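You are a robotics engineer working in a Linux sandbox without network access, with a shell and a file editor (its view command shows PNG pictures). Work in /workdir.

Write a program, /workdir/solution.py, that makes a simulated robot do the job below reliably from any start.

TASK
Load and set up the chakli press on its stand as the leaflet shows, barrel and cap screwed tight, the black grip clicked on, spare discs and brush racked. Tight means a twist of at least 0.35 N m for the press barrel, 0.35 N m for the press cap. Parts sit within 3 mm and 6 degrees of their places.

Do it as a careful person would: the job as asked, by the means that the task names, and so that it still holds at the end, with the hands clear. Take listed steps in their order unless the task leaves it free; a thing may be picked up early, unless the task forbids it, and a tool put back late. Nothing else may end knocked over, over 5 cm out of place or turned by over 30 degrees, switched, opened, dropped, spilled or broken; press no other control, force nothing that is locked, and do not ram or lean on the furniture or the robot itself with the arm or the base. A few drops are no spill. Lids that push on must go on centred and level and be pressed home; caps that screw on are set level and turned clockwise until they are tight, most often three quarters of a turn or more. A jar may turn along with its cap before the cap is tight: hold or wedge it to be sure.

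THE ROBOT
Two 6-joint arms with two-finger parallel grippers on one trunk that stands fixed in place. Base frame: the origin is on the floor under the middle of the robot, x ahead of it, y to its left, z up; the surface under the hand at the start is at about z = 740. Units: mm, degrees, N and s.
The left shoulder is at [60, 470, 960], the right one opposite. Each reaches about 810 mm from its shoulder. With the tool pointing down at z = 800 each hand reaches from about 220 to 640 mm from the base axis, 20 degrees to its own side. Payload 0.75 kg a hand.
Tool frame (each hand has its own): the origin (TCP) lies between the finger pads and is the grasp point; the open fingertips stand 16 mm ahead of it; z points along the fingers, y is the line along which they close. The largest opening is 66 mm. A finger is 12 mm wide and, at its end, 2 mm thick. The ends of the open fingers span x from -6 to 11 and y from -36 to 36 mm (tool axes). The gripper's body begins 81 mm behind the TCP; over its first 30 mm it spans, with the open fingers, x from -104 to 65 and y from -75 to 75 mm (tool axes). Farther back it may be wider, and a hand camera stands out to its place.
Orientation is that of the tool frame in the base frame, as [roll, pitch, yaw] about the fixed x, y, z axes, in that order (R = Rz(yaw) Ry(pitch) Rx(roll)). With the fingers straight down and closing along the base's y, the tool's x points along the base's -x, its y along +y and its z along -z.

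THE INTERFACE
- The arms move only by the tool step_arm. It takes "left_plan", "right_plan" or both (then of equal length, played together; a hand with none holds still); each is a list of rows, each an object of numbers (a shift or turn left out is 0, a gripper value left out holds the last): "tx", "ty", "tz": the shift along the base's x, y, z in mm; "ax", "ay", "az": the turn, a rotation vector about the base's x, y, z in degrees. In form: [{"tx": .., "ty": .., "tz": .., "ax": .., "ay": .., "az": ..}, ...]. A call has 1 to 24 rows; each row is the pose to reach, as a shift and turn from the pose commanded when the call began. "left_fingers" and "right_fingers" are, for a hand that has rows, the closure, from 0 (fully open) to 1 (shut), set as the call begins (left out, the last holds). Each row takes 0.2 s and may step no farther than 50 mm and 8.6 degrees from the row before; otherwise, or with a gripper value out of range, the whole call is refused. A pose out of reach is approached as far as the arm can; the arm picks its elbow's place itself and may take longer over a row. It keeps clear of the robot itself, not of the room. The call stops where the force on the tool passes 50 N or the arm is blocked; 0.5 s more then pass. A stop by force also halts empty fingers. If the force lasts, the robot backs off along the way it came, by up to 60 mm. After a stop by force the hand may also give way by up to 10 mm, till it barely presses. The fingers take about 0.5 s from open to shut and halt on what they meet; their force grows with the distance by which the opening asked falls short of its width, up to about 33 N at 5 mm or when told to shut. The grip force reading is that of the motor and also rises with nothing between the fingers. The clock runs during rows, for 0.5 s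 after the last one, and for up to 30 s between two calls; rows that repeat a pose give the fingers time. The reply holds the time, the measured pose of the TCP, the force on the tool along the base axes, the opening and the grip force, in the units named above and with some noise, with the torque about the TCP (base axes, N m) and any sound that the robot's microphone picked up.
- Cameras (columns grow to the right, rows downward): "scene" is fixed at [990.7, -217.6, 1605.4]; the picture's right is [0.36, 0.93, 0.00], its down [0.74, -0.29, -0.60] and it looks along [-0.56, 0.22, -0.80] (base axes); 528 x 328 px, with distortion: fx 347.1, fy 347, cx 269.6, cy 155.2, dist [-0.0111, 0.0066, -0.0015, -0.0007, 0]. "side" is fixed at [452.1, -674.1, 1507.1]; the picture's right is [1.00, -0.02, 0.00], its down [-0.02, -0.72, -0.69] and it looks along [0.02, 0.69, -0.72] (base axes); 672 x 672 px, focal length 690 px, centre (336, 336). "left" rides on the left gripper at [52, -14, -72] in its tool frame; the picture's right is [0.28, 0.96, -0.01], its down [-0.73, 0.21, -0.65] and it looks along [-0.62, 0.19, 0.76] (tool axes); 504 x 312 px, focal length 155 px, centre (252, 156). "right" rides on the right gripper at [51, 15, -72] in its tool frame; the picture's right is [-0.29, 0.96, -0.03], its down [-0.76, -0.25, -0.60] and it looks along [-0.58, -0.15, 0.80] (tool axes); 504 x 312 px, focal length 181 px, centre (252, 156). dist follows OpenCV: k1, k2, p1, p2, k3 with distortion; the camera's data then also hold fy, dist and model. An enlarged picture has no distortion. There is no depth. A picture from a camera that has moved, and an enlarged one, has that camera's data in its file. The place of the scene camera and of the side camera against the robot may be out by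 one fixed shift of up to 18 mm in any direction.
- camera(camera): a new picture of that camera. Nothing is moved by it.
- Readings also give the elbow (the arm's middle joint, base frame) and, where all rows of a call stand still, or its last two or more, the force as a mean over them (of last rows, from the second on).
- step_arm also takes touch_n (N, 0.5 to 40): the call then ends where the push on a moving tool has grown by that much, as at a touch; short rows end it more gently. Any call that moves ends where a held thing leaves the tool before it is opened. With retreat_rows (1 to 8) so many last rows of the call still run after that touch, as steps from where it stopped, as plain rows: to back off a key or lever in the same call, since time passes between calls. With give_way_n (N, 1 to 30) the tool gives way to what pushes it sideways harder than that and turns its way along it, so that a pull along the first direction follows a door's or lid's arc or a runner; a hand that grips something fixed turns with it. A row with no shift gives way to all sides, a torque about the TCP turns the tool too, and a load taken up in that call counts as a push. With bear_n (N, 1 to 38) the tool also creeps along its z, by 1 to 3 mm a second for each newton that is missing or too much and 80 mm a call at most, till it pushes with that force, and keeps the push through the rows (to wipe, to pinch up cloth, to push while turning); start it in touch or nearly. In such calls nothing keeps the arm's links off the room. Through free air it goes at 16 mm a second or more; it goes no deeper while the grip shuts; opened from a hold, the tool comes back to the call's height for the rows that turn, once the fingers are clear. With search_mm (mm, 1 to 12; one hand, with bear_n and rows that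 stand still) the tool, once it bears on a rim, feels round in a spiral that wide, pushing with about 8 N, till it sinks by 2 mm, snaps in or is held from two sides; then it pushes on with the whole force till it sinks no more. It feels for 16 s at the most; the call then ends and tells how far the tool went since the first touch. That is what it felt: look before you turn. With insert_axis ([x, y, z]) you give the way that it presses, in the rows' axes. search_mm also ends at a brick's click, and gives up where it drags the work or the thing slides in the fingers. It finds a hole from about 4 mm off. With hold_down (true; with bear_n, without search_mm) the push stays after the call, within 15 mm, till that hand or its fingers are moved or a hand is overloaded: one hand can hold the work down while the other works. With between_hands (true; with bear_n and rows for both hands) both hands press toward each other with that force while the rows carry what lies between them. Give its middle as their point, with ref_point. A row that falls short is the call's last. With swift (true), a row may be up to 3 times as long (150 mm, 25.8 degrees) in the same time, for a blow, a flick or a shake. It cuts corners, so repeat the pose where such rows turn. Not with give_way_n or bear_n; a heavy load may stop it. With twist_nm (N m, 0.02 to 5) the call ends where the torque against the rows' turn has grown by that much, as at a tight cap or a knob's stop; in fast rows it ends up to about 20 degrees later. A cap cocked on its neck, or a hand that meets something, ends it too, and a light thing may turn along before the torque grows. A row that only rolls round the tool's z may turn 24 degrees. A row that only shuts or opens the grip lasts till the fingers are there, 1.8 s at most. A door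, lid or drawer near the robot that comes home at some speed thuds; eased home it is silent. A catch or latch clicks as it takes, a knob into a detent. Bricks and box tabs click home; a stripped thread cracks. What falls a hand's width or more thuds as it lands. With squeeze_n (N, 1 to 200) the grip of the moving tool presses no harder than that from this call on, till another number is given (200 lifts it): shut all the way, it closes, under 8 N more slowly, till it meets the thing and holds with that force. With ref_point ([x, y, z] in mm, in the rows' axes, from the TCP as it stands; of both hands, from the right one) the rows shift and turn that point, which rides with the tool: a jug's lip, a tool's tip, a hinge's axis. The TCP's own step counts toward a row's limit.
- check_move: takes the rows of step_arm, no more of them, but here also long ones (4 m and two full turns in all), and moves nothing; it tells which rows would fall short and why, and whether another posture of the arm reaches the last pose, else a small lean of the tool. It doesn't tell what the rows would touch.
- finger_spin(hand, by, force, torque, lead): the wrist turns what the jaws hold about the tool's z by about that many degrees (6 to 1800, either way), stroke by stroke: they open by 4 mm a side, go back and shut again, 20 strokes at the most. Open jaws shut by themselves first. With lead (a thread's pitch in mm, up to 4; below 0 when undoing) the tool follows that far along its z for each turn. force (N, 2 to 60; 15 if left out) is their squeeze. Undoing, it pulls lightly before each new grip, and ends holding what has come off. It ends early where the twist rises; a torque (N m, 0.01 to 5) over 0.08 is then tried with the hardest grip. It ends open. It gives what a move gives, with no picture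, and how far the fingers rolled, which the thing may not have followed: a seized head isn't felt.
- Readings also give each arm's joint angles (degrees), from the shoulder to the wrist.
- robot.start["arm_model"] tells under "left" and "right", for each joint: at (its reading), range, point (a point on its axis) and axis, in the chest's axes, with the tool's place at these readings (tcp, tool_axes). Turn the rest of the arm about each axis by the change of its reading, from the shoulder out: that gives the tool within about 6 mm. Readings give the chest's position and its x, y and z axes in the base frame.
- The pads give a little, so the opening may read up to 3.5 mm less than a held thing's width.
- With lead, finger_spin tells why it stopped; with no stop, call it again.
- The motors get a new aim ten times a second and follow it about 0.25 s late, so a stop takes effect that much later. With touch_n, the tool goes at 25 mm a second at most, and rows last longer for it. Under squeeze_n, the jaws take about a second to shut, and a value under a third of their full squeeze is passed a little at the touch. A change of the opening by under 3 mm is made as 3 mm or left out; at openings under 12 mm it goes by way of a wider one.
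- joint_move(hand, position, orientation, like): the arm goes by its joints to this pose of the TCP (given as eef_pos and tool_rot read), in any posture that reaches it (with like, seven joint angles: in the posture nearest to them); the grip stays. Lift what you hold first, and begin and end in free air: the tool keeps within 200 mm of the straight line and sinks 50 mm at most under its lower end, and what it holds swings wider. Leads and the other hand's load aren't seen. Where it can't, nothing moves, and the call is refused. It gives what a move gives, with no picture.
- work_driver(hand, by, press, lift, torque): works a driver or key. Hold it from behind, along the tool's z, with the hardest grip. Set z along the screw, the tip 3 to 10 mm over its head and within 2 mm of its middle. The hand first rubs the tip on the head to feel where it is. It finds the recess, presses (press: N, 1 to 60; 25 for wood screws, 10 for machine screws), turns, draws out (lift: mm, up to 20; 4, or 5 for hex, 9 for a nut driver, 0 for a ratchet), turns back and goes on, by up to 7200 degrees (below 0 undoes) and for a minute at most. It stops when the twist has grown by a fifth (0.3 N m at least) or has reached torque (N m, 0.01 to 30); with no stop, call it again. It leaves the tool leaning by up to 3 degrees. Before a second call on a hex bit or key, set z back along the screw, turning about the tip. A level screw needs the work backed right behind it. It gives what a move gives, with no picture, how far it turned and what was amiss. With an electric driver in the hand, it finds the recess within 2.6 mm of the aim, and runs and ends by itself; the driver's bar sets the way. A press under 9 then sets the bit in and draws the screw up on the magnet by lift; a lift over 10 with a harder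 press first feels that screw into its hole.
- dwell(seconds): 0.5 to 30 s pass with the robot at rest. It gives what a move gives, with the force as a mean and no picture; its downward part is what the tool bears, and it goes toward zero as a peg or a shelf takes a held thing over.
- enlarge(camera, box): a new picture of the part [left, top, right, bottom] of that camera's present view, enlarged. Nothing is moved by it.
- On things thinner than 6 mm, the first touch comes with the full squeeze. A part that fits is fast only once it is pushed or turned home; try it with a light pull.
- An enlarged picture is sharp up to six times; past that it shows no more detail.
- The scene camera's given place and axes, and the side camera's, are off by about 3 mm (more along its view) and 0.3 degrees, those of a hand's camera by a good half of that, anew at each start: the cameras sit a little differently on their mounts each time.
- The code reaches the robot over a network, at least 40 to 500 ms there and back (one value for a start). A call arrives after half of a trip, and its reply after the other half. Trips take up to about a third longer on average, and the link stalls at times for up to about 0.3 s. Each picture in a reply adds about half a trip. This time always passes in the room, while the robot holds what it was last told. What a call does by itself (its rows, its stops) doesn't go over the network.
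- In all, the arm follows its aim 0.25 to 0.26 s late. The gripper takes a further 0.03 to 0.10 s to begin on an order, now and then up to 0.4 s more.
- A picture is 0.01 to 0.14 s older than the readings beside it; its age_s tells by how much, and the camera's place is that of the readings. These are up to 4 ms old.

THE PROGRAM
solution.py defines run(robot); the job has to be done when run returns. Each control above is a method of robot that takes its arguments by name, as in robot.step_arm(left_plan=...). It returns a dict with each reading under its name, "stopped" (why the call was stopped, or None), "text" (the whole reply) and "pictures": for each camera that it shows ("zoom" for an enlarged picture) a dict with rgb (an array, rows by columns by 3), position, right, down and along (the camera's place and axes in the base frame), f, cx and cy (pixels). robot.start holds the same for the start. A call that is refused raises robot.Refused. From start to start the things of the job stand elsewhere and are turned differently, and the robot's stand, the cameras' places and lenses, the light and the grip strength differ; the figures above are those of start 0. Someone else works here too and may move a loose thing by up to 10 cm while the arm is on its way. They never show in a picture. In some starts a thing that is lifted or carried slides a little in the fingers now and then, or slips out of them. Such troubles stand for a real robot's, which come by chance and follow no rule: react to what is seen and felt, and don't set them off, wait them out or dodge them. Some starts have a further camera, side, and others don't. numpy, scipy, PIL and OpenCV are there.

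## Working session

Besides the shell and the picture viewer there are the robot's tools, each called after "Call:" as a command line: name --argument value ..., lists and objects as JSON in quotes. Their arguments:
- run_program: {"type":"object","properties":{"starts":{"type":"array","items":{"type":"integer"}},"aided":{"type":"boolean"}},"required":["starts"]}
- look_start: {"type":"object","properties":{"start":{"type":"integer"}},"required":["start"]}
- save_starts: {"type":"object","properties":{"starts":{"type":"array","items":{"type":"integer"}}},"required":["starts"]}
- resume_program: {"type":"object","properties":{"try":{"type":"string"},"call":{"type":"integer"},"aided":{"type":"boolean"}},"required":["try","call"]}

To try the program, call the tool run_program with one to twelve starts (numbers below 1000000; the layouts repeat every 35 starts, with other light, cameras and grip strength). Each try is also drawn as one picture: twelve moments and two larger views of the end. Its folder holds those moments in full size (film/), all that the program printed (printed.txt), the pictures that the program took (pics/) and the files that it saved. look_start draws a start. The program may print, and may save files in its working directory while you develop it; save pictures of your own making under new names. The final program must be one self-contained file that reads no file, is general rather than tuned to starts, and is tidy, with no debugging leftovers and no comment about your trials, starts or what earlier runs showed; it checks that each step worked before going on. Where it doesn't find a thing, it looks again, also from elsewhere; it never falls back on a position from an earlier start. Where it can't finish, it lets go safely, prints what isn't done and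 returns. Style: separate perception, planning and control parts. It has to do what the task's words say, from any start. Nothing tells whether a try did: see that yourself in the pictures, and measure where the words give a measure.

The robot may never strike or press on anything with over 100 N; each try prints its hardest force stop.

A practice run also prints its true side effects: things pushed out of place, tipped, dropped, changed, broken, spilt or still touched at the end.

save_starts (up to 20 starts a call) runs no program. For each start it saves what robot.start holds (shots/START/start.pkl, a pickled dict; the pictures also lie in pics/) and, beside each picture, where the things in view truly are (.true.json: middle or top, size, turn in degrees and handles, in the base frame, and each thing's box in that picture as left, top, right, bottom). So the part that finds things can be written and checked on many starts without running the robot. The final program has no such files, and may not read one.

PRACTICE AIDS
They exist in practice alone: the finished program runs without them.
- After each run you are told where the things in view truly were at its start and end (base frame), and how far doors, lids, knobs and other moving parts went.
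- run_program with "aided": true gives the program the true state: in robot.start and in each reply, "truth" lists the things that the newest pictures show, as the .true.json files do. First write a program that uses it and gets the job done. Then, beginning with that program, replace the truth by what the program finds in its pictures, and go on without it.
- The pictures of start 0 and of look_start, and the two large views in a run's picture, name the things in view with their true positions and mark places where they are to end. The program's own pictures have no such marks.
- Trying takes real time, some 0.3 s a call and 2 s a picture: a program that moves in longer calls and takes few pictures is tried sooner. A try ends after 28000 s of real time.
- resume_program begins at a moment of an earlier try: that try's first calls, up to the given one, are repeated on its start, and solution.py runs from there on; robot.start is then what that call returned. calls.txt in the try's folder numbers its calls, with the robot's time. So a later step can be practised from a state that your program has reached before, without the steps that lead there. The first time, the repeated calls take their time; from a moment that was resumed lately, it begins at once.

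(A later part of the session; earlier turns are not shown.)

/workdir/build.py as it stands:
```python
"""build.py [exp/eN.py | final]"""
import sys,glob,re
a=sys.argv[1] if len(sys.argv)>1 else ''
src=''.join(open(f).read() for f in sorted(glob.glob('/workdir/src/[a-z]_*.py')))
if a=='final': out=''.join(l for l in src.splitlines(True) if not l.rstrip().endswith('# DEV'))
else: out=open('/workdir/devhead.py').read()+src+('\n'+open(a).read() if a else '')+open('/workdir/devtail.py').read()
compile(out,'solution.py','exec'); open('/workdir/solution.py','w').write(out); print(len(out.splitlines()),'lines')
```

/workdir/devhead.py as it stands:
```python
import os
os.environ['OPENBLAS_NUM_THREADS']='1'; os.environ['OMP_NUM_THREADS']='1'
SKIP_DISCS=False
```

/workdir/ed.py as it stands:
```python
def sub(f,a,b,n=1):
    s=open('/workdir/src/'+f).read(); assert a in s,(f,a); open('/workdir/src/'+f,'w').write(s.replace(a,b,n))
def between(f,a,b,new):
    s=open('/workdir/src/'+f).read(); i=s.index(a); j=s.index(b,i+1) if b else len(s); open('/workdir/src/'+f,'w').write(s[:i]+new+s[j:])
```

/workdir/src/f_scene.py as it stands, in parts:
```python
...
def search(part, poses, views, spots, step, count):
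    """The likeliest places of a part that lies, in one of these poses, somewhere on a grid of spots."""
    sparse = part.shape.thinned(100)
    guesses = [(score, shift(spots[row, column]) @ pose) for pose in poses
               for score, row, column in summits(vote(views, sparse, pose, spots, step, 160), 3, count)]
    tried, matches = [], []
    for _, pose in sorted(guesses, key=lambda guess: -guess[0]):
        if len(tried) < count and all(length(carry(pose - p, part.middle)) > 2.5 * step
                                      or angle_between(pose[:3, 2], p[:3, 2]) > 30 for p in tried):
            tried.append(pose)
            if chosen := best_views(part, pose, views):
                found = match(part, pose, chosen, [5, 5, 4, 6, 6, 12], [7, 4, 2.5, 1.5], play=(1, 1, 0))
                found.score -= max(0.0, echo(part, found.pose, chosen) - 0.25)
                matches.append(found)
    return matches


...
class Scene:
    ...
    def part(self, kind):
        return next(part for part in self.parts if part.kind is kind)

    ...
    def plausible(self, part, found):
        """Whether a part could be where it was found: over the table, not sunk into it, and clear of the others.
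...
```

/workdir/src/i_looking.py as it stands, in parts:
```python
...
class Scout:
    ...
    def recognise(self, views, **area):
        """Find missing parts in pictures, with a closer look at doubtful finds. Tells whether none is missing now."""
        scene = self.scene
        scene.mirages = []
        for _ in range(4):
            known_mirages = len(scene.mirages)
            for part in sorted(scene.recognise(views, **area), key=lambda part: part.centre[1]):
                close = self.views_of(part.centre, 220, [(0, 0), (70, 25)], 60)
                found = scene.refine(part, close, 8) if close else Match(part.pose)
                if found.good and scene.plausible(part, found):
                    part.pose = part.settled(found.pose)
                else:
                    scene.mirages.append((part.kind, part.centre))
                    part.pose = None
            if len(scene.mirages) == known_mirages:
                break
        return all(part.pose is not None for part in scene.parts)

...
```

```bash
cd /workdir && sed -i 's/\[7, 4, 2.5, 1.5\], play=(1, 1, 0))/[7, 4, 2.5, 1.5], part.screens(pose), (1, 1, 0))/' src/f_scene.py && for r in runs/02[678]_* runs/030_*; do awk '/stand shift/{exit} /  see /{sub(/.*see /,""); sub(/ [0-9]+ \[.*/,""); print}' $r/log.txt; done | python -c "
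import sys,collections
R=collections.defaultdict(list)
for l in sys.stdin: *n,s=l.split(); R[' '.join(n)].append(int(float(s)*100))
for k,v in R.items(): print(k,len(v),*sorted(v)[:45])"
```

```text
spare disc 255 5 20 20 21 21 21 21 22 24 25 25 27 30 30 31 32 32 32 33 34 36 36 36 37 39 42 52 52 52 52 52 53 53 53 53 54 54 54 54 55 55 56 56 56 56
plunger 24 56 60 60 62 62 63 63 63 64 65 66 66 68 68 68 69 69 70 70 70 71 72 73 74
brush 35 50 53 53 53 54 54 54 54 54 54 55 55 55 56 56 57 59 60 61 61 61 62 62 64 65 66 66 67 67 67 68 68 69 69 69
dough 16 69 70 72 72 72 72 72 73 75 76 76 77 77 79 80 81
barrel 2 67 67
black grip 10 81 81 81 82 84 85 85 85 85 85
cap 15 69 70 71 71 72 72 72 73 73 73 73 74 74 75 75
star disc 2 83 84
```

```bash
cd /workdir && python - <<'E'
from ed import *
sub('i_looking.py','if found.good and scene.plausible(part, found):','if found.score + part.kind.ragged > 0.5 and scene.plausible(part, found):')
E
./pp 0 1 2 3 2>&1 | cut -c1-200 | head -30
```

```text
2 19 drag(-100,0,0)54>4 STUCK wing grip [341 256] pick[0 99][0 99] to [399 -66] y11 [1 0][99 0] stops33 7s
```

```bash
cd /workdir && python build.py && python lint.py
```

```text
2620 lines
```

Call:
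run_program --starts '[35,38,39,40,50,58,60,67,24,26,27,28]' --aided true

```text
start 35: the program ran to its end; ended at 1604 s after 889 calls; force stops 0; side effects: none; picture: runs/031_start35/film.png
truly, at the start (base frame, mm): press stand middle [443.0, -49.0, 763.0], turned 11.0 degrees; steel press disc middle [485.0, -364.0, 775.0], turned 92.0 degrees; steel press disc middle [515.0, -362.0, 775.0], turned 92.0 degrees; steel press disc middle [545.0, -361.0, 775.0], turned 92.0 degrees; steel press disc middle [576.0, -360.0, 775.0], turned 92.0 degrees; steel press disc middle [606.0, -359.0, 775.0], turned 92.0 degrees; steel press disc middle [636.0, -357.0, 775.0], turned 92.0 degrees; six sided press ring middle [536.0, 157.0, 760.0], turned 96.0 degrees; brass star disc middle [442.0, -271.0, 762.0], turned 55.0 degrees; dough roll middle [409.0, 297.0, 781.0], turned 97.0 degrees; press plunger middle [484.0, 222.0, 796.0], turned 31.0 degrees; steel wing grip middle [357.0, 193.0, 762.0], turned -91.0 degrees; blue disc brush middle [615.0, -284.0, 795.0], turned 88.0 degrees; press barrel middle [631.0, 366.0, 767.0], turned 26.0 degrees; press cap middle [480.0, 110.0, 765.0], turned 47.0 degrees; black palm grip middle [547.0, -250.0, 766.0], turned 60.0 degrees
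truly, at the end (base frame, mm): press stand middle [414.0, -47.0, 763.0], turned 9.0 degrees; steel press disc middle [338.0, -12.0, 775.0], turned 98.0 degrees; steel press disc middle [366.0, -9.0, 775.0], turned 99.0 degrees; steel press disc middle [394.0, -5.0, 775.0], turned 99.0 degrees; steel press disc middle [422.0, 0.0, 775.0], turned 99.0 degrees; steel press disc middle [450.0, 6.0, 775.0], turned 99.0 degrees; steel press disc middle [477.0, 10.0, 775.0], turned 99.0 degrees; six sided press ring middle [419.0, -77.0, 768.0], turned 7.0 degrees; brass star disc middle [419.0, -77.0, 766.0], turned 84.0 degrees; dough roll middle [417.0, -76.0, 797.0], turned -129.0 degrees; press plunger middle [419.0, -78.0, 870.0], turned 58.0 degrees; steel wing grip middle [420.0, -77.0, 841.0], turned -171.0 degrees; blue disc brush middle [502.0, -87.0, 809.0], turned 175.0 degrees; press barrel middle [419.0, -77.0, 812.0], turned -102.0 degrees; press cap middle [419.0, -77.0, 858.0], turned 139.0 degrees; black palm grip middle [419.0, -78.0, 914.0], turned 93.0 degrees

start 38: the program ran to its end; ended at 866 s after 452 calls; force stops 0; side effects: none; picture: runs/031_start38/film.png
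truly, at the start (base frame, mm): press stand middle [385.0, -17.0, 760.0], turned 145.0 degrees; steel press disc middle [371.0, -306.0, 771.0], turned 78.0 degrees; steel press disc middle [401.0, -312.0, 771.0], turned 78.0 degrees; steel press disc middle [430.0, -319.0, 771.0], turned 78.0 degrees; steel press disc middle [460.0, -325.0, 771.0], turned 78.0 degrees; steel press disc middle [489.0, -331.0, 771.0], turned 78.0 degrees; steel press disc middle [519.0, -338.0, 771.0], turned 78.0 degrees; six sided press ring middle [554.0, 180.0, 758.0], turned -170.0 degrees; brass star disc middle [351.0, -212.0, 759.0], turned -109.0 degrees; dough roll middle [415.0, 273.0, 778.0], turned 51.0 degrees; press plunger middle [540.0, 246.0, 793.0], turned 106.0 degrees; steel wing grip middle [346.0, 270.0, 761.0], turned 114.0 degrees; blue disc brush middle [505.0, -258.0, 792.0], turned -127.0 degrees; press barrel middle [548.0, 356.0, 773.0], turned 30.0 degrees; press cap middle [450.0, 199.0, 763.0], turned 68.0 degrees; black palm grip middle [415.0, -241.0, 762.0], turned -173.0 degrees
truly, at the end (base frame, mm): press stand middle [393.0, 22.0, 760.0], turned 148.0 degrees; steel press disc middle [428.0, -55.0, 771.0], turned 58.0 degrees; steel press disc middle [405.0, -40.0, 771.0], turned 58.0 degrees; steel press disc middle [381.0, -25.0, 771.0], turned 58.0 degrees; steel press disc middle [356.0, -10.0, 771.0], turned 58.0 degrees; steel press disc middle [332.0, 4.0, 771.0], turned 58.0 degrees; steel press disc middle [308.0, 19.0, 771.0], turned 59.0 degrees; six sided press ring middle [409.0, 48.0, 765.0], turned 149.0 degrees; brass star disc middle [408.0, 48.0, 763.0], turned 138.0 degrees; dough roll middle [415.0, 273.0, 778.0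], turned 51.0 degrees; press plunger middle [540.0, 246.0, 793.0], turned 106.0 degrees; steel wing grip middle [346.0, 270.0, 761.0], turned 114.0 degrees; blue disc brush middle [505.0, -258.0, 792.0], turned -127.0 degrees; press barrel middle [916.0, 455.0, 763.0], turned -8.0 degrees; press cap middle [450.0, 199.0, 763.0], turned 68.0 degrees; black palm grip middle [415.0, -241.0, 762.0], turned -173.0 degrees
Stopped, because not found: barrel. Not done: barrel, dough, plunger, wing grip, cap, black grip, brush.

start 39: the program ran to its end; ended at 1541 s after 714 calls; force stops 0; side effects: press dough broken; picture: runs/031_start39/film.png
truly, at the start (base frame, mm): press stand middle [505.0, -22.0, 772.0], turned 87.0 degrees; steel press disc middle [422.0, -311.0, 783.0], turned 88.0 degrees; steel press disc middle [451.0, -312.0, 783.0], turned 88.0 degrees; steel press disc middle [480.0, -313.0, 783.0], turned 88.0 degrees; steel press disc middle [509.0, -314.0, 783.0], turned 88.0 degrees; steel press disc middle [537.0, -316.0, 783.0], turned 88.0 degrees; steel press disc middle [566.0, -317.0, 783.0], turned 88.0 degrees; six sided press ring middle [521.0, 173.0, 770.0], turned 18.0 degrees; brass star disc middle [385.0, -220.0, 771.0], turned -110.0 degrees; dough roll middle [586.0, 341.0, 789.0], turned -60.0 degrees; press plunger middle [595.0, 268.0, 803.0], turned 28.0 degrees; steel wing grip middle [341.0, 281.0, 772.0], turned -77.0 degrees; blue disc brush middle [551.0, -249.0, 802.0], turned -115.0 degrees; press barrel middle [523.0, 360.0, 786.0], turned 83.0 degrees; press cap middle [442.0, 208.0, 775.0], turned -128.0 degrees; black palm grip middle [457.0, -214.0, 774.0], turned -139.0 degrees
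truly, at the end (base frame, mm): press stand middle [355.0, -41.0, 772.0], turned 86.0 degrees; steel press disc middle [306.0, -105.0, 783.0], turned 176.0 degrees; steel press disc middle [309.0, -78.0, 783.0], turned 176.0 degrees; steel press disc middle [310.0, -51.0, 783.0], turned 176.0 degrees; steel press disc middle [311.0, -25.0, 783.0], turned 176.0 degrees; steel press disc middle [313.0, 2.0, 783.0], turned 176.0 degrees; steel press disc middle [317.0, 29.0, 783.0], turned 176.0 degrees; six sided press ring middle [460.0, -47.0, 759.0], turned 71.0 degrees; brass star disc middle [460.0, -48.0, 757.0], turned -119.0 degrees; dough roll middle [460.0, -45.0, 783.0], turned -145.0 degrees; press plunger middle [461.0, -57.0, 853.0], turned 4.0 degrees; steel wing grip middle [341.0, 281.0, 772.0], turned -77.0 degrees; blue disc brush middle [549.0, -250.0, 802.0], turned -115.0 degrees; press barrel middle [460.0, -47.0, 800.0], turned 116.0 degrees; press cap middle [442.0, 208.0, 775.0], turned -128.0 degrees; black palm grip middle [455.0, -215.0, 774.0], turned -139.0 degrees
Stopped, because not found: plunger. Not done: plunger, wing grip, cap, black grip, brush.

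start 40: the program ran to its end; ended at 1581 s after 911 calls; force stops 0; side effects: none; picture: runs/031_start40/film.png
truly, at the start (base frame, mm): press stand middle [441.0, 119.0, 769.0], turned -5.0 degrees; steel press disc middle [429.0, -222.0, 781.0], turned 98.0 degrees; steel press disc middle [459.0, -218.0, 781.0], turned 98.0 degrees; steel press disc middle [489.0, -214.0, 781.0], turned 98.0 degrees; steel press disc middle [519.0, -210.0, 781.0], turned 98.0 degrees; steel press disc middle [549.0, -206.0, 781.0], turned 98.0 degrees; steel press disc middle [579.0, -202.0, 781.0], turned 98.0 degrees; six sided press ring middle [535.0, 309.0, 767.0], turned -149.0 degrees; brass star disc middle [378.0, -132.0, 768.0], turned -75.0 degrees; dough roll middle [306.0, 470.0, 787.0], turned -58.0 degrees; press plunger middle [553.0, 421.0, 802.0], turned -126.0 degrees; steel wing grip middle [336.0, 375.0, 768.0], turned -89.0 degrees; blue disc brush middle [537.0, -125.0, 801.0], turned -136.0 degrees; press barrel middle [511.0, 481.0, 784.0], turned 169.0 degrees; press cap middle [445.0, 264.0, 772.0], turned 156.0 degrees; black palm grip middle [456.0, -94.0, 772.0], turned -76.0 degrees
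truly, at the end (base frame, mm): press stand middle [378.0, 70.0, 769.0], turned -5.0 degrees; steel press disc middle [312.0, 123.0, 781.0], turned 86.0 degrees; steel press disc middle [340.0, 121.0, 781.0], turned 85.0 degrees; steel press disc middle [368.0, 119.0, 781.0], turned 86.0 degrees; steel press disc middle [396.0, 115.0, 781.0], turned 85.0 degrees; steel press disc middle [424.0, 112.0, 781.0], turned 85.0 degrees; steel press disc middle [452.0, 112.0, 781.0], turned 86.0 degrees; six sided press ring middle [376.0, 40.0, 774.0], turned 114.0 degrees; brass star disc middle [376.0, 40.0, 772.0], turned 89.0 degrees; dough roll middle [377.0, 40.0, 803.0], turned -113.0 degrees; press plunger middle [376.0, 41.0, 876.0], turned 178.0 degrees; steel wing grip middle [376.0, 41.0, 847.0], turned 176.0 degrees; blue disc brush middle [455.0, 12.0, 815.0], turned -131.0 degrees; press barrel middle [376.0, 40.0, 818.0], turned 151.0 degrees; press cap middle [376.0, 40.0, 864.0], turned 178.0 degrees; black palm grip middle [376.0, 41.0, 920.0], turned -87.0 degrees

start 50: the program ran to its end; ended at 1509 s after 887 calls; force stops 0; side effects: none; picture: runs/031_start50/film.png
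truly, at the start (base frame, mm): press stand middle [555.0, -115.0, 756.0], turned -1.0 degrees; steel press disc middle [427.0, -414.0, 767.0], turned 97.0 degrees; steel press disc middle [476.0, -394.0, 768.0], turned 98.0 degrees; steel press disc middle [506.0, -390.0, 768.0], turned 98.0 degrees; steel press disc middle [537.0, -386.0, 768.0], turned 98.0 degrees; steel press disc middle [568.0, -381.0, 768.0], turned 98.0 degrees; steel press disc middle [618.0, -360.0, 767.0], turned 103.0 degrees; six sided press ring middle [583.0, 154.0, 754.0], turned -3.0 degrees; brass star disc middle [394.0, -311.0, 755.0], turned 107.0 degrees; dough roll middle [382.0, 312.0, 774.0], turned 62.0 degrees; press plunger middle [650.0, 292.0, 777.0], turned 3.0 degrees; steel wing grip middle [379.0, 199.0, 756.0], turned 114.0 degrees; blue disc brush middle [570.0, -284.0, 788.0], turned -69.0 degrees; press barrel middle [574.0, 312.0, 772.0], turned 93.0 degrees; press cap middle [568.0, 18.0, 746.0], turned -82.0 degrees; black palm grip middle [471.0, -303.0, 758.0], turned 108.0 degrees
truly, at the end (base frame, mm): press stand middle [414.0, -45.0, 756.0], turned -8.0 degrees; steel press disc middle [348.0, 11.0, 768.0], turned 82.0 degrees; steel press disc middle [377.0, 7.0, 768.0], turned 82.0 degrees; steel press disc middle [407.0, 5.0, 768.0], turned 82.0 degrees; steel press disc middle [435.0, -1.0, 768.0], turned 82.0 degrees; steel press disc middle [464.0, -3.0, 767.0], turned 83.0 degrees; steel press disc middle [493.0, -7.0, 768.0], turned 82.0 degrees; six sided press ring middle [410.0, -76.0, 761.0], turned -129.0 degrees; brass star disc middle [410.0, -76.0, 759.0], turned 116.0 degrees; dough roll middle [408.0, -78.0, 790.0], turned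 -128.0 degrees; press plunger middle [411.0, -76.0, 866.0], turned -64.0 degrees; steel wing grip middle [410.0, -77.0, 836.0], turned -7.0 degrees; blue disc brush middle [490.0, -110.0, 803.0], turned 33.0 degrees; press barrel middle [410.0, -76.0, 806.0], turned -124.0 degrees; press cap middle [410.0, -76.0, 854.0], turned 90.0 degrees; black palm grip middle [411.0, -76.0, 911.0], turned 112.0 degrees

start 58: the program ran to its end; ended at 1873 s after 1061 calls; force stops 0; side effects: none; picture: runs/031_start58/film.png
truly, at the start (base frame, mm): press stand middle [525.0, -94.0, 769.0], turned -174.0 degrees; steel press disc middle [432.0, -389.0, 781.0], turned 79.0 degrees; steel press disc middle [462.0, -395.0, 781.0], turned 79.0 degrees; steel press disc middle [492.0, -400.0, 781.0], turned 79.0 degrees; steel press disc middle [522.0, -406.0, 781.0], turned 79.0 degrees; steel press disc middle [552.0, -412.0, 781.0], turned 79.0 degrees; steel press disc middle [582.0, -417.0, 781.0], turned 79.0 degrees; six sided press ring middle [566.0, 129.0, 767.0], turned 71.0 degrees; brass star disc middle [405.0, -290.0, 769.0], turned -103.0 degrees; dough roll middle [466.0, 309.0, 787.0], turned -79.0 degrees; press plunger middle [549.0, 328.0, 803.0], turned 44.0 degrees; steel wing grip middle [361.0, 231.0, 768.0], turned 67.0 degrees; blue disc brush middle [576.0, -337.0, 802.0], turned 104.0 degrees; press barrel middle [639.0, 283.0, 780.0], turned 37.0 degrees; press cap middle [510.0, 37.0, 760.0], turned 94.0 degrees; black palm grip middle [495.0, -316.0, 772.0], turned -18.0 degrees
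truly, at the end (base frame, mm): press stand middle [413.0, -92.0, 769.0], turned -167.0 degrees; steel press disc middle [494.0, -122.0, 781.0], turned 103.0 degrees; steel press disc middle [466.0, -128.0, 781.0], turned 103.0 degrees; steel press disc middle [438.0, -135.0, 781.0], turned 103.0 degrees; steel press disc middle [409.0, -140.0, 781.0], turned 103.0 degrees; steel press disc middle [382.0, -148.0, 781.0], turned 103.0 degrees; steel press disc middle [354.0, -154.0, 781.0], turned 102.0 degrees; six sided press ring middle [406.0, -62.0, 775.0], turned 11.0 degrees; brass star disc middle [407.0, -62.0, 773.0], turned -82.0 degrees; dough roll middle [405.0, -61.0, 804.0], turned -161.0 degrees; press plunger middle [407.0, -63.0, 878.0], turned 44.0 degrees; steel wing grip middle [406.0, -63.0, 849.0], turned -167.0 degrees; blue disc brush middle [322.0, -58.0, 816.0], turned 76.0 degrees; press barrel middle [406.0, -62.0, 819.0], turned 169.0 degrees; press cap middle [406.0, -62.0, 866.0], turned 177.0 degrees; black palm grip middle [407.0, -63.0, 923.0], turned -4.0 degrees

start 60: the program ran to its end; ended at 1787 s after 858 calls; force stops 0; side effects: none; picture: runs/031_start60/film.png
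truly, at the start (base frame, mm): press stand middle [559.0, -128.0, 756.0], turned -92.0 degrees; steel press disc middle [436.0, -409.0, 767.0], turned 81.0 degrees; steel press disc middle [466.0, -414.0, 767.0], turned 81.0 degrees; steel press disc middle [496.0, -419.0, 767.0], turned 81.0 degrees; steel press disc middle [526.0, -424.0, 767.0], turned 81.0 degrees; steel press disc middle [556.0, -429.0, 767.0], turned 81.0 degrees; steel press disc middle [586.0, -434.0, 767.0], turned 81.0 degrees; six sided press ring middle [608.0, 156.0, 754.0], turned 104.0 degrees; brass star disc middle [414.0, -305.0, 755.0], turned 67.0 degrees; dough roll middle [499.0, 172.0, 774.0], turned 97.0 degrees; press plunger middle [431.0, 280.0, 789.0], turned -68.0 degrees; steel wing grip middle [412.0, 163.0, 756.0], turned 111.0 degrees; blue disc brush middle [582.0, -362.0, 788.0], turned -90.0 degrees; press barrel middle [597.0, 280.0, 772.0], turned 14.0 degrees; press cap middle [524.0, 113.0, 759.0], turned -68.0 degrees; black palm grip middle [392.0, -148.0, 746.0], turned 146.0 degrees
truly, at the end (base frame, mm): press stand middle [396.0, -83.0, 756.0], turned -92.0 degrees; steel press disc middle [446.0, -13.0, 767.0], turned 178.0 degrees; steel press disc middle [445.0, -40.0, 767.0], turned -180.0 degrees; steel press disc middle [444.0, -72.0, 767.0], turned 176.0 degrees; steel press disc middle [442.0, -99.0, 767.0], turned 178.0 degrees; steel press disc middle [442.0, -127.0, 767.0], turned -2.0 degrees; steel press disc middle [441.0, -156.0, 767.0], turned 178.0 degrees; six sided press ring middle [363.0, -78.0, 782.0], turned 100.0 degrees; brass star disc middle [362.0, -80.0, 782.0], turned 94.0 degrees; dough roll middle [389.0, -68.0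, 789.0], turned 110.0 degrees; press plunger middle [466.0, -44.0, 784.0], turned -105.0 degrees; steel wing grip middle [351.0, -83.0, 799.0], turned -101.0 degrees; blue disc brush middle [582.0, -362.0, 788.0], turned -90.0 degrees; press barrel middle [401.0, -63.0, 798.0], turned -62.0 degrees; press cap middle [524.0, 113.0, 759.0], turned -68.0 degrees; black palm grip middle [477.0, -291.0, 758.0], turned 125.0 degrees
Stopped, because not found: wing grip. Not done: wing grip, cap, black grip, brush.

start 67: the program ran to its end; ended at 1910 s after 975 calls; force stops 0; side effects: none; picture: runs/031_start67/film.png
truly, at the start (base frame, mm): press stand middle [455.0, 1.0, 760.0], turned -97.0 degrees; steel press disc middle [319.0, -315.0, 772.0], turned 79.0 degrees; steel press disc middle [373.0, -326.0, 772.0], turned 87.0 degrees; steel press disc middle [405.0, -327.0, 772.0], turned 87.0 degrees; steel press disc middle [437.0, -329.0, 772.0], turned 87.0 degrees; steel press disc middle [468.0, -330.0, 772.0], turned 87.0 degrees; steel press disc middle [500.0, -332.0, 772.0], turned 87.0 degrees; six sided press ring middle [539.0, 158.0, 757.0], turned -15.0 degrees; brass star disc middle [301.0, -221.0, 759.0], turned -90.0 degrees; dough roll middle [418.0, 318.0, 778.0], turned 36.0 degrees; press plunger middle [432.0, 382.0, 794.0], turned 146.0 degrees; steel wing grip middle [335.0, 271.0, 755.0], turned 56.0 degrees; blue disc brush middle [478.0, -214.0, 794.0], turned 144.0 degrees; press barrel middle [517.0, 341.0, 776.0], turned 7.0 degrees; press cap middle [414.0, 199.0, 762.0], turned 98.0 degrees; black palm grip middle [412.0, -214.0, 763.0], turned -67.0 degrees
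truly, at the end (base frame, mm): press stand middle [367.0, -34.0, 760.0], turned -103.0 degrees; steel press disc middle [431.0, 26.0, 772.0], turned 164.0 degrees; steel press disc middle [424.0, -2.0, 772.0], turned 167.0 degrees; steel press disc middle [416.0, -31.0, 772.0], turned 167.0 degrees; steel press disc middle [410.0, -60.0, 772.0], turned 167.0 degrees; steel press disc middle [403.0, -89.0, 772.0], turned 167.0 degrees; steel press disc middle [396.0, -118.0, 772.0], turned 166.0 degrees; six sided press ring middle [336.0, -27.0, 766.0], turned 15.0 degrees; brass star disc middle [335.0, -28.0, 764.0], turned -80.0 degrees; dough roll middle [336.0, -28.0, 796.0], turned 40.0 degrees; press plunger middle [335.0, -28.0, 873.0], turned 142.0 degrees; steel wing grip middle [336.0, -27.0, 842.0], turned -103.0 degrees; blue disc brush middle [294.0, -105.0, 808.0], turned 161.0 degrees; press barrel middle [336.0, -27.0, 811.0], turned 87.0 degrees; press cap middle [336.0, -27.0, 860.0], turned 22.0 degrees; black palm grip middle [335.0, -28.0, 919.0], turned -49.0 degrees

start 24: the program ran to its end; ended at 1817 s after 857 calls; force stops 0; side effects: none; picture: runs/031_start24/film.png
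truly, at the start (base frame, mm): press stand middle [466.0, -42.0, 764.0], turned -11.0 degrees; steel press disc middle [402.0, -321.0, 774.0], turned 82.0 degrees; steel press disc middle [430.0, -325.0, 774.0], turned 82.0 degrees; steel press disc middle [458.0, -329.0, 774.0], turned 82.0 degrees; steel press disc middle [486.0, -333.0, 774.0], turned 82.0 degrees; steel press disc middle [514.0, -337.0, 774.0], turned 82.0 degrees; steel press disc middle [542.0, -341.0, 774.0], turned 82.0 degrees; six sided press ring middle [522.0, 180.0, 762.0], turned 31.0 degrees; brass star disc middle [378.0, -224.0, 763.0], turned 73.0 degrees; dough roll middle [437.0, 339.0, 781.0], turned 115.0 degrees; press plunger middle [478.0, 244.0, 795.0], turned 50.0 degrees; steel wing grip middle [336.0, 244.0, 764.0], turned -98.0 degrees; blue disc brush middle [518.0, -248.0, 793.0], turned 165.0 degrees; press barrel middle [512.0, 353.0, 777.0], turned 85.0 degrees; press cap middle [428.0, 177.0, 767.0], turned 97.0 degrees; black palm grip middle [436.0, -239.0, 766.0], turned 78.0 degrees
truly, at the end (base frame, mm): press stand middle [396.0, -23.0, 764.0], turned -16.0 degrees; steel press disc middle [345.0, 37.0, 774.0], turned 74.0 degrees; steel press disc middle [370.0, 29.0, 774.0], turned 74.0 degrees; steel press disc middle [396.0, 22.0, 774.0], turned 74.0 degrees; steel press disc middle [422.0, 16.0, 774.0], turned 74.0 degrees; steel press disc middle [447.0, 9.0, 774.0], turned 74.0 degrees; steel press disc middle [472.0, 1.0, 774.0], turned 74.0 degrees; six sided press ring middle [388.0, -50.0, 768.0], turned -138.0 degrees; brass star disc middle [388.0, -50.0, 767.0], turned 132.0 degrees; dough roll middle [388.0, -51.0, 795.0], turned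 -132.0 degrees; press plunger middle [388.0, -51.0, 864.0], turned -21.0 degrees; steel wing grip middle [388.0, -50.0, 836.0], turned 164.0 degrees; blue disc brush middle [455.0, -91.0, 806.0], turned -111.0 degrees; press barrel middle [388.0, -50.0, 809.0], turned -92.0 degrees; press cap middle [388.0, -50.0, 852.0], turned 160.0 degrees; black palm grip middle [388.0, -51.0, 905.0], turned 123.0 degrees

start 26: the program ran to its end; ended at 1562 s after 897 calls; force stops 0; side effects: none; picture: runs/031_start26/film.png
truly, at the start (base frame, mm): press stand middle [420.0, 21.0, 757.0], turned -92.0 degrees; steel press disc middle [389.0, -266.0, 769.0], turned 83.0 degrees; steel press disc middle [419.0, -270.0, 769.0], turned 83.0 degrees; steel press disc middle [449.0, -274.0, 769.0], turned 83.0 degrees; steel press disc middle [480.0, -277.0, 769.0], turned 83.0 degrees; steel press disc middle [510.0, -281.0, 769.0], turned 83.0 degrees; steel press disc middle [541.0, -284.0, 769.0], turned 83.0 degrees; six sided press ring middle [505.0, 178.0, 756.0], turned -21.0 degrees; brass star disc middle [356.0, -164.0, 757.0], turned 87.0 degrees; dough roll middle [486.0, 237.0, 776.0], turned 87.0 degrees; press plunger middle [333.0, 166.0, 791.0], turned -86.0 degrees; steel wing grip middle [322.0, 274.0, 758.0], turned 90.0 degrees; blue disc brush middle [516.0, -179.0, 790.0], turned 100.0 degrees; press barrel middle [349.0, 411.0, 767.0], turned 17.0 degrees; press cap middle [395.0, 196.0, 761.0], turned 78.0 degrees; black palm grip middle [450.0, -183.0, 760.0], turned 151.0 degrees
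truly, at the end (base frame, mm): press stand middle [350.0, 14.0, 757.0], turned -95.0 degrees; steel press disc middle [403.0, 80.0, 769.0], turned 175.0 degrees; steel press disc middle [400.0, 52.0, 769.0], turned 175.0 degrees; steel press disc middle [397.0, 23.0, 769.0], turned 175.0 degrees; steel press disc middle [394.0, -5.0, 769.0], turned 175.0 degrees; steel press disc middle [392.0, -34.0, 769.0], turned 174.0 degrees; steel press disc middle [389.0, -62.0, 769.0], turned 175.0 degrees; six sided press ring middle [320.0, 17.0, 763.0], turned 23.0 degrees; brass star disc middle [321.0, 17.0, 761.0], turned 60.0 degrees; dough roll middle [319.0, 16.0, 791.0], turned 59.0 degrees; press plunger middle [320.0, 17.0, 866.0], turned -93.0 degrees; steel wing grip middle [320.0, 17.0, 836.0], turned 83.0 degrees; blue disc brush middle [290.0, -62.0, 804.0], turned 125.0 degrees; press barrel middle [320.0, 17.0, 807.0], turned 138.0 degrees; press cap middle [320.0, 17.0, 854.0], turned 71.0 degrees; black palm grip middle [320.0, 17.0, 910.0], turned 160.0 degrees

start 27: the program ran to its end; ended at 1536 s after 826 calls; force stops 0; side effects: none; picture: runs/031_start27/film.png
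truly, at the start (base frame, mm): press stand middle [405.0, -21.0, 758.0], turned 176.0 degrees; steel press disc middle [393.0, -313.0, 769.0], turned 86.0 degrees; steel press disc middle [422.0, -315.0, 769.0], turned 86.0 degrees; steel press disc middle [450.0, -317.0, 769.0], turned 86.0 degrees; steel press disc middle [478.0, -318.0, 769.0], turned 86.0 degrees; steel press disc middle [506.0, -320.0, 769.0], turned 86.0 degrees; steel press disc middle [534.0, -322.0, 769.0], turned 86.0 degrees; six sided press ring middle [513.0, 197.0, 756.0], turned -5.0 degrees; brass star disc middle [358.0, -224.0, 757.0], turned -76.0 degrees; dough roll middle [391.0, 328.0, 775.0], turned 161.0 degrees; press plunger middle [315.0, 354.0, 789.0], turned 18.0 degrees; steel wing grip middle [325.0, 257.0, 758.0], turned 76.0 degrees; blue disc brush middle [517.0, -251.0, 788.0], turned 15.0 degrees; press barrel middle [522.0, 285.0, 773.0], turned 81.0 degrees; press cap middle [441.0, 163.0, 761.0], turned -3.0 degrees; black palm grip middle [456.0, -217.0, 760.0], turned 165.0 degrees
truly, at the end (base frame, mm): press stand middle [345.0, 10.0, 758.0], turned 162.0 degrees; steel press disc middle [395.0, -51.0, 769.0], turned 72.0 degrees; steel press disc middle [369.0, -44.0, 769.0], turned 72.0 degrees; steel press disc middle [345.0, -35.0, 769.0], turned 72.0 degrees; steel press disc middle [319.0, -26.0, 769.0], turned 72.0 degrees; steel press disc middle [294.0, -19.0, 769.0], turned 72.0 degrees; steel press disc middle [269.0, -12.0, 769.0], turned 72.0 degrees; six sided press ring middle [353.0, 37.0, 763.0], turned -19.0 degrees; brass star disc middle [353.0, 36.0, 761.0], turned 141.0 degrees; dough roll middle [354.0, 36.0, 789.0], turned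 122.0 degrees; press plunger middle [354.0, 37.0, 858.0], turned -24.0 degrees; steel wing grip middle [354.0, 37.0, 831.0], turned 163.0 degrees; blue disc brush middle [288.0, 80.0, 801.0], turned 47.0 degrees; press barrel middle [353.0, 37.0, 803.0], turned 107.0 degrees; press cap middle [353.0, 37.0, 847.0], turned 62.0 degrees; black palm grip middle [354.0, 37.0, 899.0], turned -126.0 degrees

start 28: the program ran to its end; ended at 1391 s after 821 calls; force stops 0; side effects: none; picture: runs/031_start28/film.png
truly, at the start (base frame, mm): press stand middle [411.0, -86.0, 767.0], turned 55.0 degrees; steel press disc middle [373.0, -373.0, 778.0], turned 89.0 degrees; steel press disc middle [423.0, -384.0, 778.0], turned 92.0 degrees; steel press disc middle [452.0, -383.0, 778.0], turned 92.0 degrees; steel press disc middle [481.0, -382.0, 778.0], turned 92.0 degrees; steel press disc middle [510.0, -381.0, 778.0], turned 92.0 degrees; steel press disc middle [539.0, -380.0, 778.0], turned 92.0 degrees; six sided press ring middle [541.0, 122.0, 765.0], turned 143.0 degrees; brass star disc middle [352.0, -293.0, 766.0], turned 70.0 degrees; dough roll middle [465.0, 193.0, 785.0], turned -87.0 degrees; press plunger middle [357.0, 322.0, 787.0], turned 17.0 degrees; steel wing grip middle [340.0, 184.0, 767.0], turned 96.0 degrees; blue disc brush middle [497.0, -294.0, 797.0], turned -108.0 degrees; press barrel middle [577.0, 321.0, 778.0], turned 62.0 degrees; press cap middle [442.0, 112.0, 770.0], turned 59.0 degrees; black palm grip middle [447.0, -294.0, 769.0], turned -95.0 degrees
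truly, at the end (base frame, mm): press stand middle [354.0, -66.0, 767.0], turned 55.0 degrees; steel press disc middle [278.0, -94.0, 778.0], turned 145.0 degrees; steel press disc middle [295.0, -74.0, 778.0], turned 145.0 degrees; steel press disc middle [309.0, -50.0, 778.0], turned 144.0 degrees; steel press disc middle [325.0, -28.0, 778.0], turned 145.0 degrees; steel press disc middle [341.0, -6.0, 778.0], turned 145.0 degrees; steel press disc middle [356.0, 16.0, 778.0], turned 144.0 degrees; six sided press ring middle [378.0, -82.0, 772.0], turned 173.0 degrees; brass star disc middle [378.0, -83.0, 770.0], turned 112.0 degrees; dough roll middle [378.0, -80.0, 799.0], turned -45.0 degrees; press plunger middle [378.0, -82.0, 869.0], turned 61.0 degrees; steel wing grip middle [338.0, 183.0, 767.0], turned 96.0 degrees; blue disc brush middle [496.0, -294.0, 797.0], turned -108.0 degrees; press barrel middle [378.0, -82.0, 814.0], turned -14.0 degrees; press cap middle [439.0, 112.0, 770.0], turned 60.0 degrees; black palm grip middle [445.0, -294.0, 769.0], turned -95.0 degrees
Stopped, because the fingers did not close on the wing grip. Not done: wing grip, cap, black grip, brush.
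```

```bash
cd /workdir && ls runs | tail -20 && wc -l src/*.py
```

```text
030_start17
030_start20
030_start22
030_start23
030_start4
030_start5
030_start7
030_start8
031_start24
031_start26
031_start27
031_start28
031_start35
031_start38
031_start39
031_start40
031_start50
031_start58
031_start60
031_start67
   242 src/a_head.py
   196 src/b_models.py
   268 src/c_edges.py
   101 src/d_kinematics.py
   126 src/e_calibration.py
   296 src/f_scene.py
   363 src/g_planning.py
   215 src/h_control.py
   194 src/i_looking.py
   318 src/j_skills.py
   256 src/z_job.py
  2575 total
```

```bash
cd /workdir && ./rs 031
```

```text
24: d1 d1 d1 d1 d2 d1 rin3 sta0 bar1 dou1 plu1 win1 cap3 bla1 bru1
26: d0 d1 d1 d1 d1 d1 d1 rin1 sta0 bar1 dou1 plu1 win8 cap3 bla0 bla1 bru1
27: d1 d1 d1 d1 d1 d1 rin1 sta0 bar1 dou1 plu1 win1 cap3 bla1 bru1
28: d1 d1 d1 d1 d1 d1 rin1 sta0 bar1 dou1 plu1 win0! win0! win0! win0! win0! win0!
35: d1 d1 d1 d1 d1 d1 rin2 sta0 bar0 bar4 dou1 plu1 win1 cap0 cap3 bla1 bru1
38: d1 d1 d1 d1 d1 d1 rin6 sta0 bar0
39: d1 d1 d1 d1 d1 d1 rin5 sta0 bar1 dou1 plu8! plu0
40: d1 d1 d1 d1 d1 d1 rin1 sta0 bar1 dou1 plu1 win0! win0! win0! win6 cap3 bla1 bru1
50: d1 d1 d1 d1 d1 d1 rin0 rin2 sta0 bar1 dou1 plu1 win1 cap3 bla1 bru1
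58: d1 d1 d1 d1 d1 d1 rin1 sta0 bar7 dou1 plu1 win0 win24! win3 cap3 bla1 bru1
60: d1 d1 d1 d1 d1 d1 rin1 sta0 bar1 dou1 plu1 win0! win1! win1! win1
67: d1 d1 d1 d1 d1 d1 rin1 sta0 bar3! bar1 dou1 plu1 win2 cap3 bla1 bru1
```

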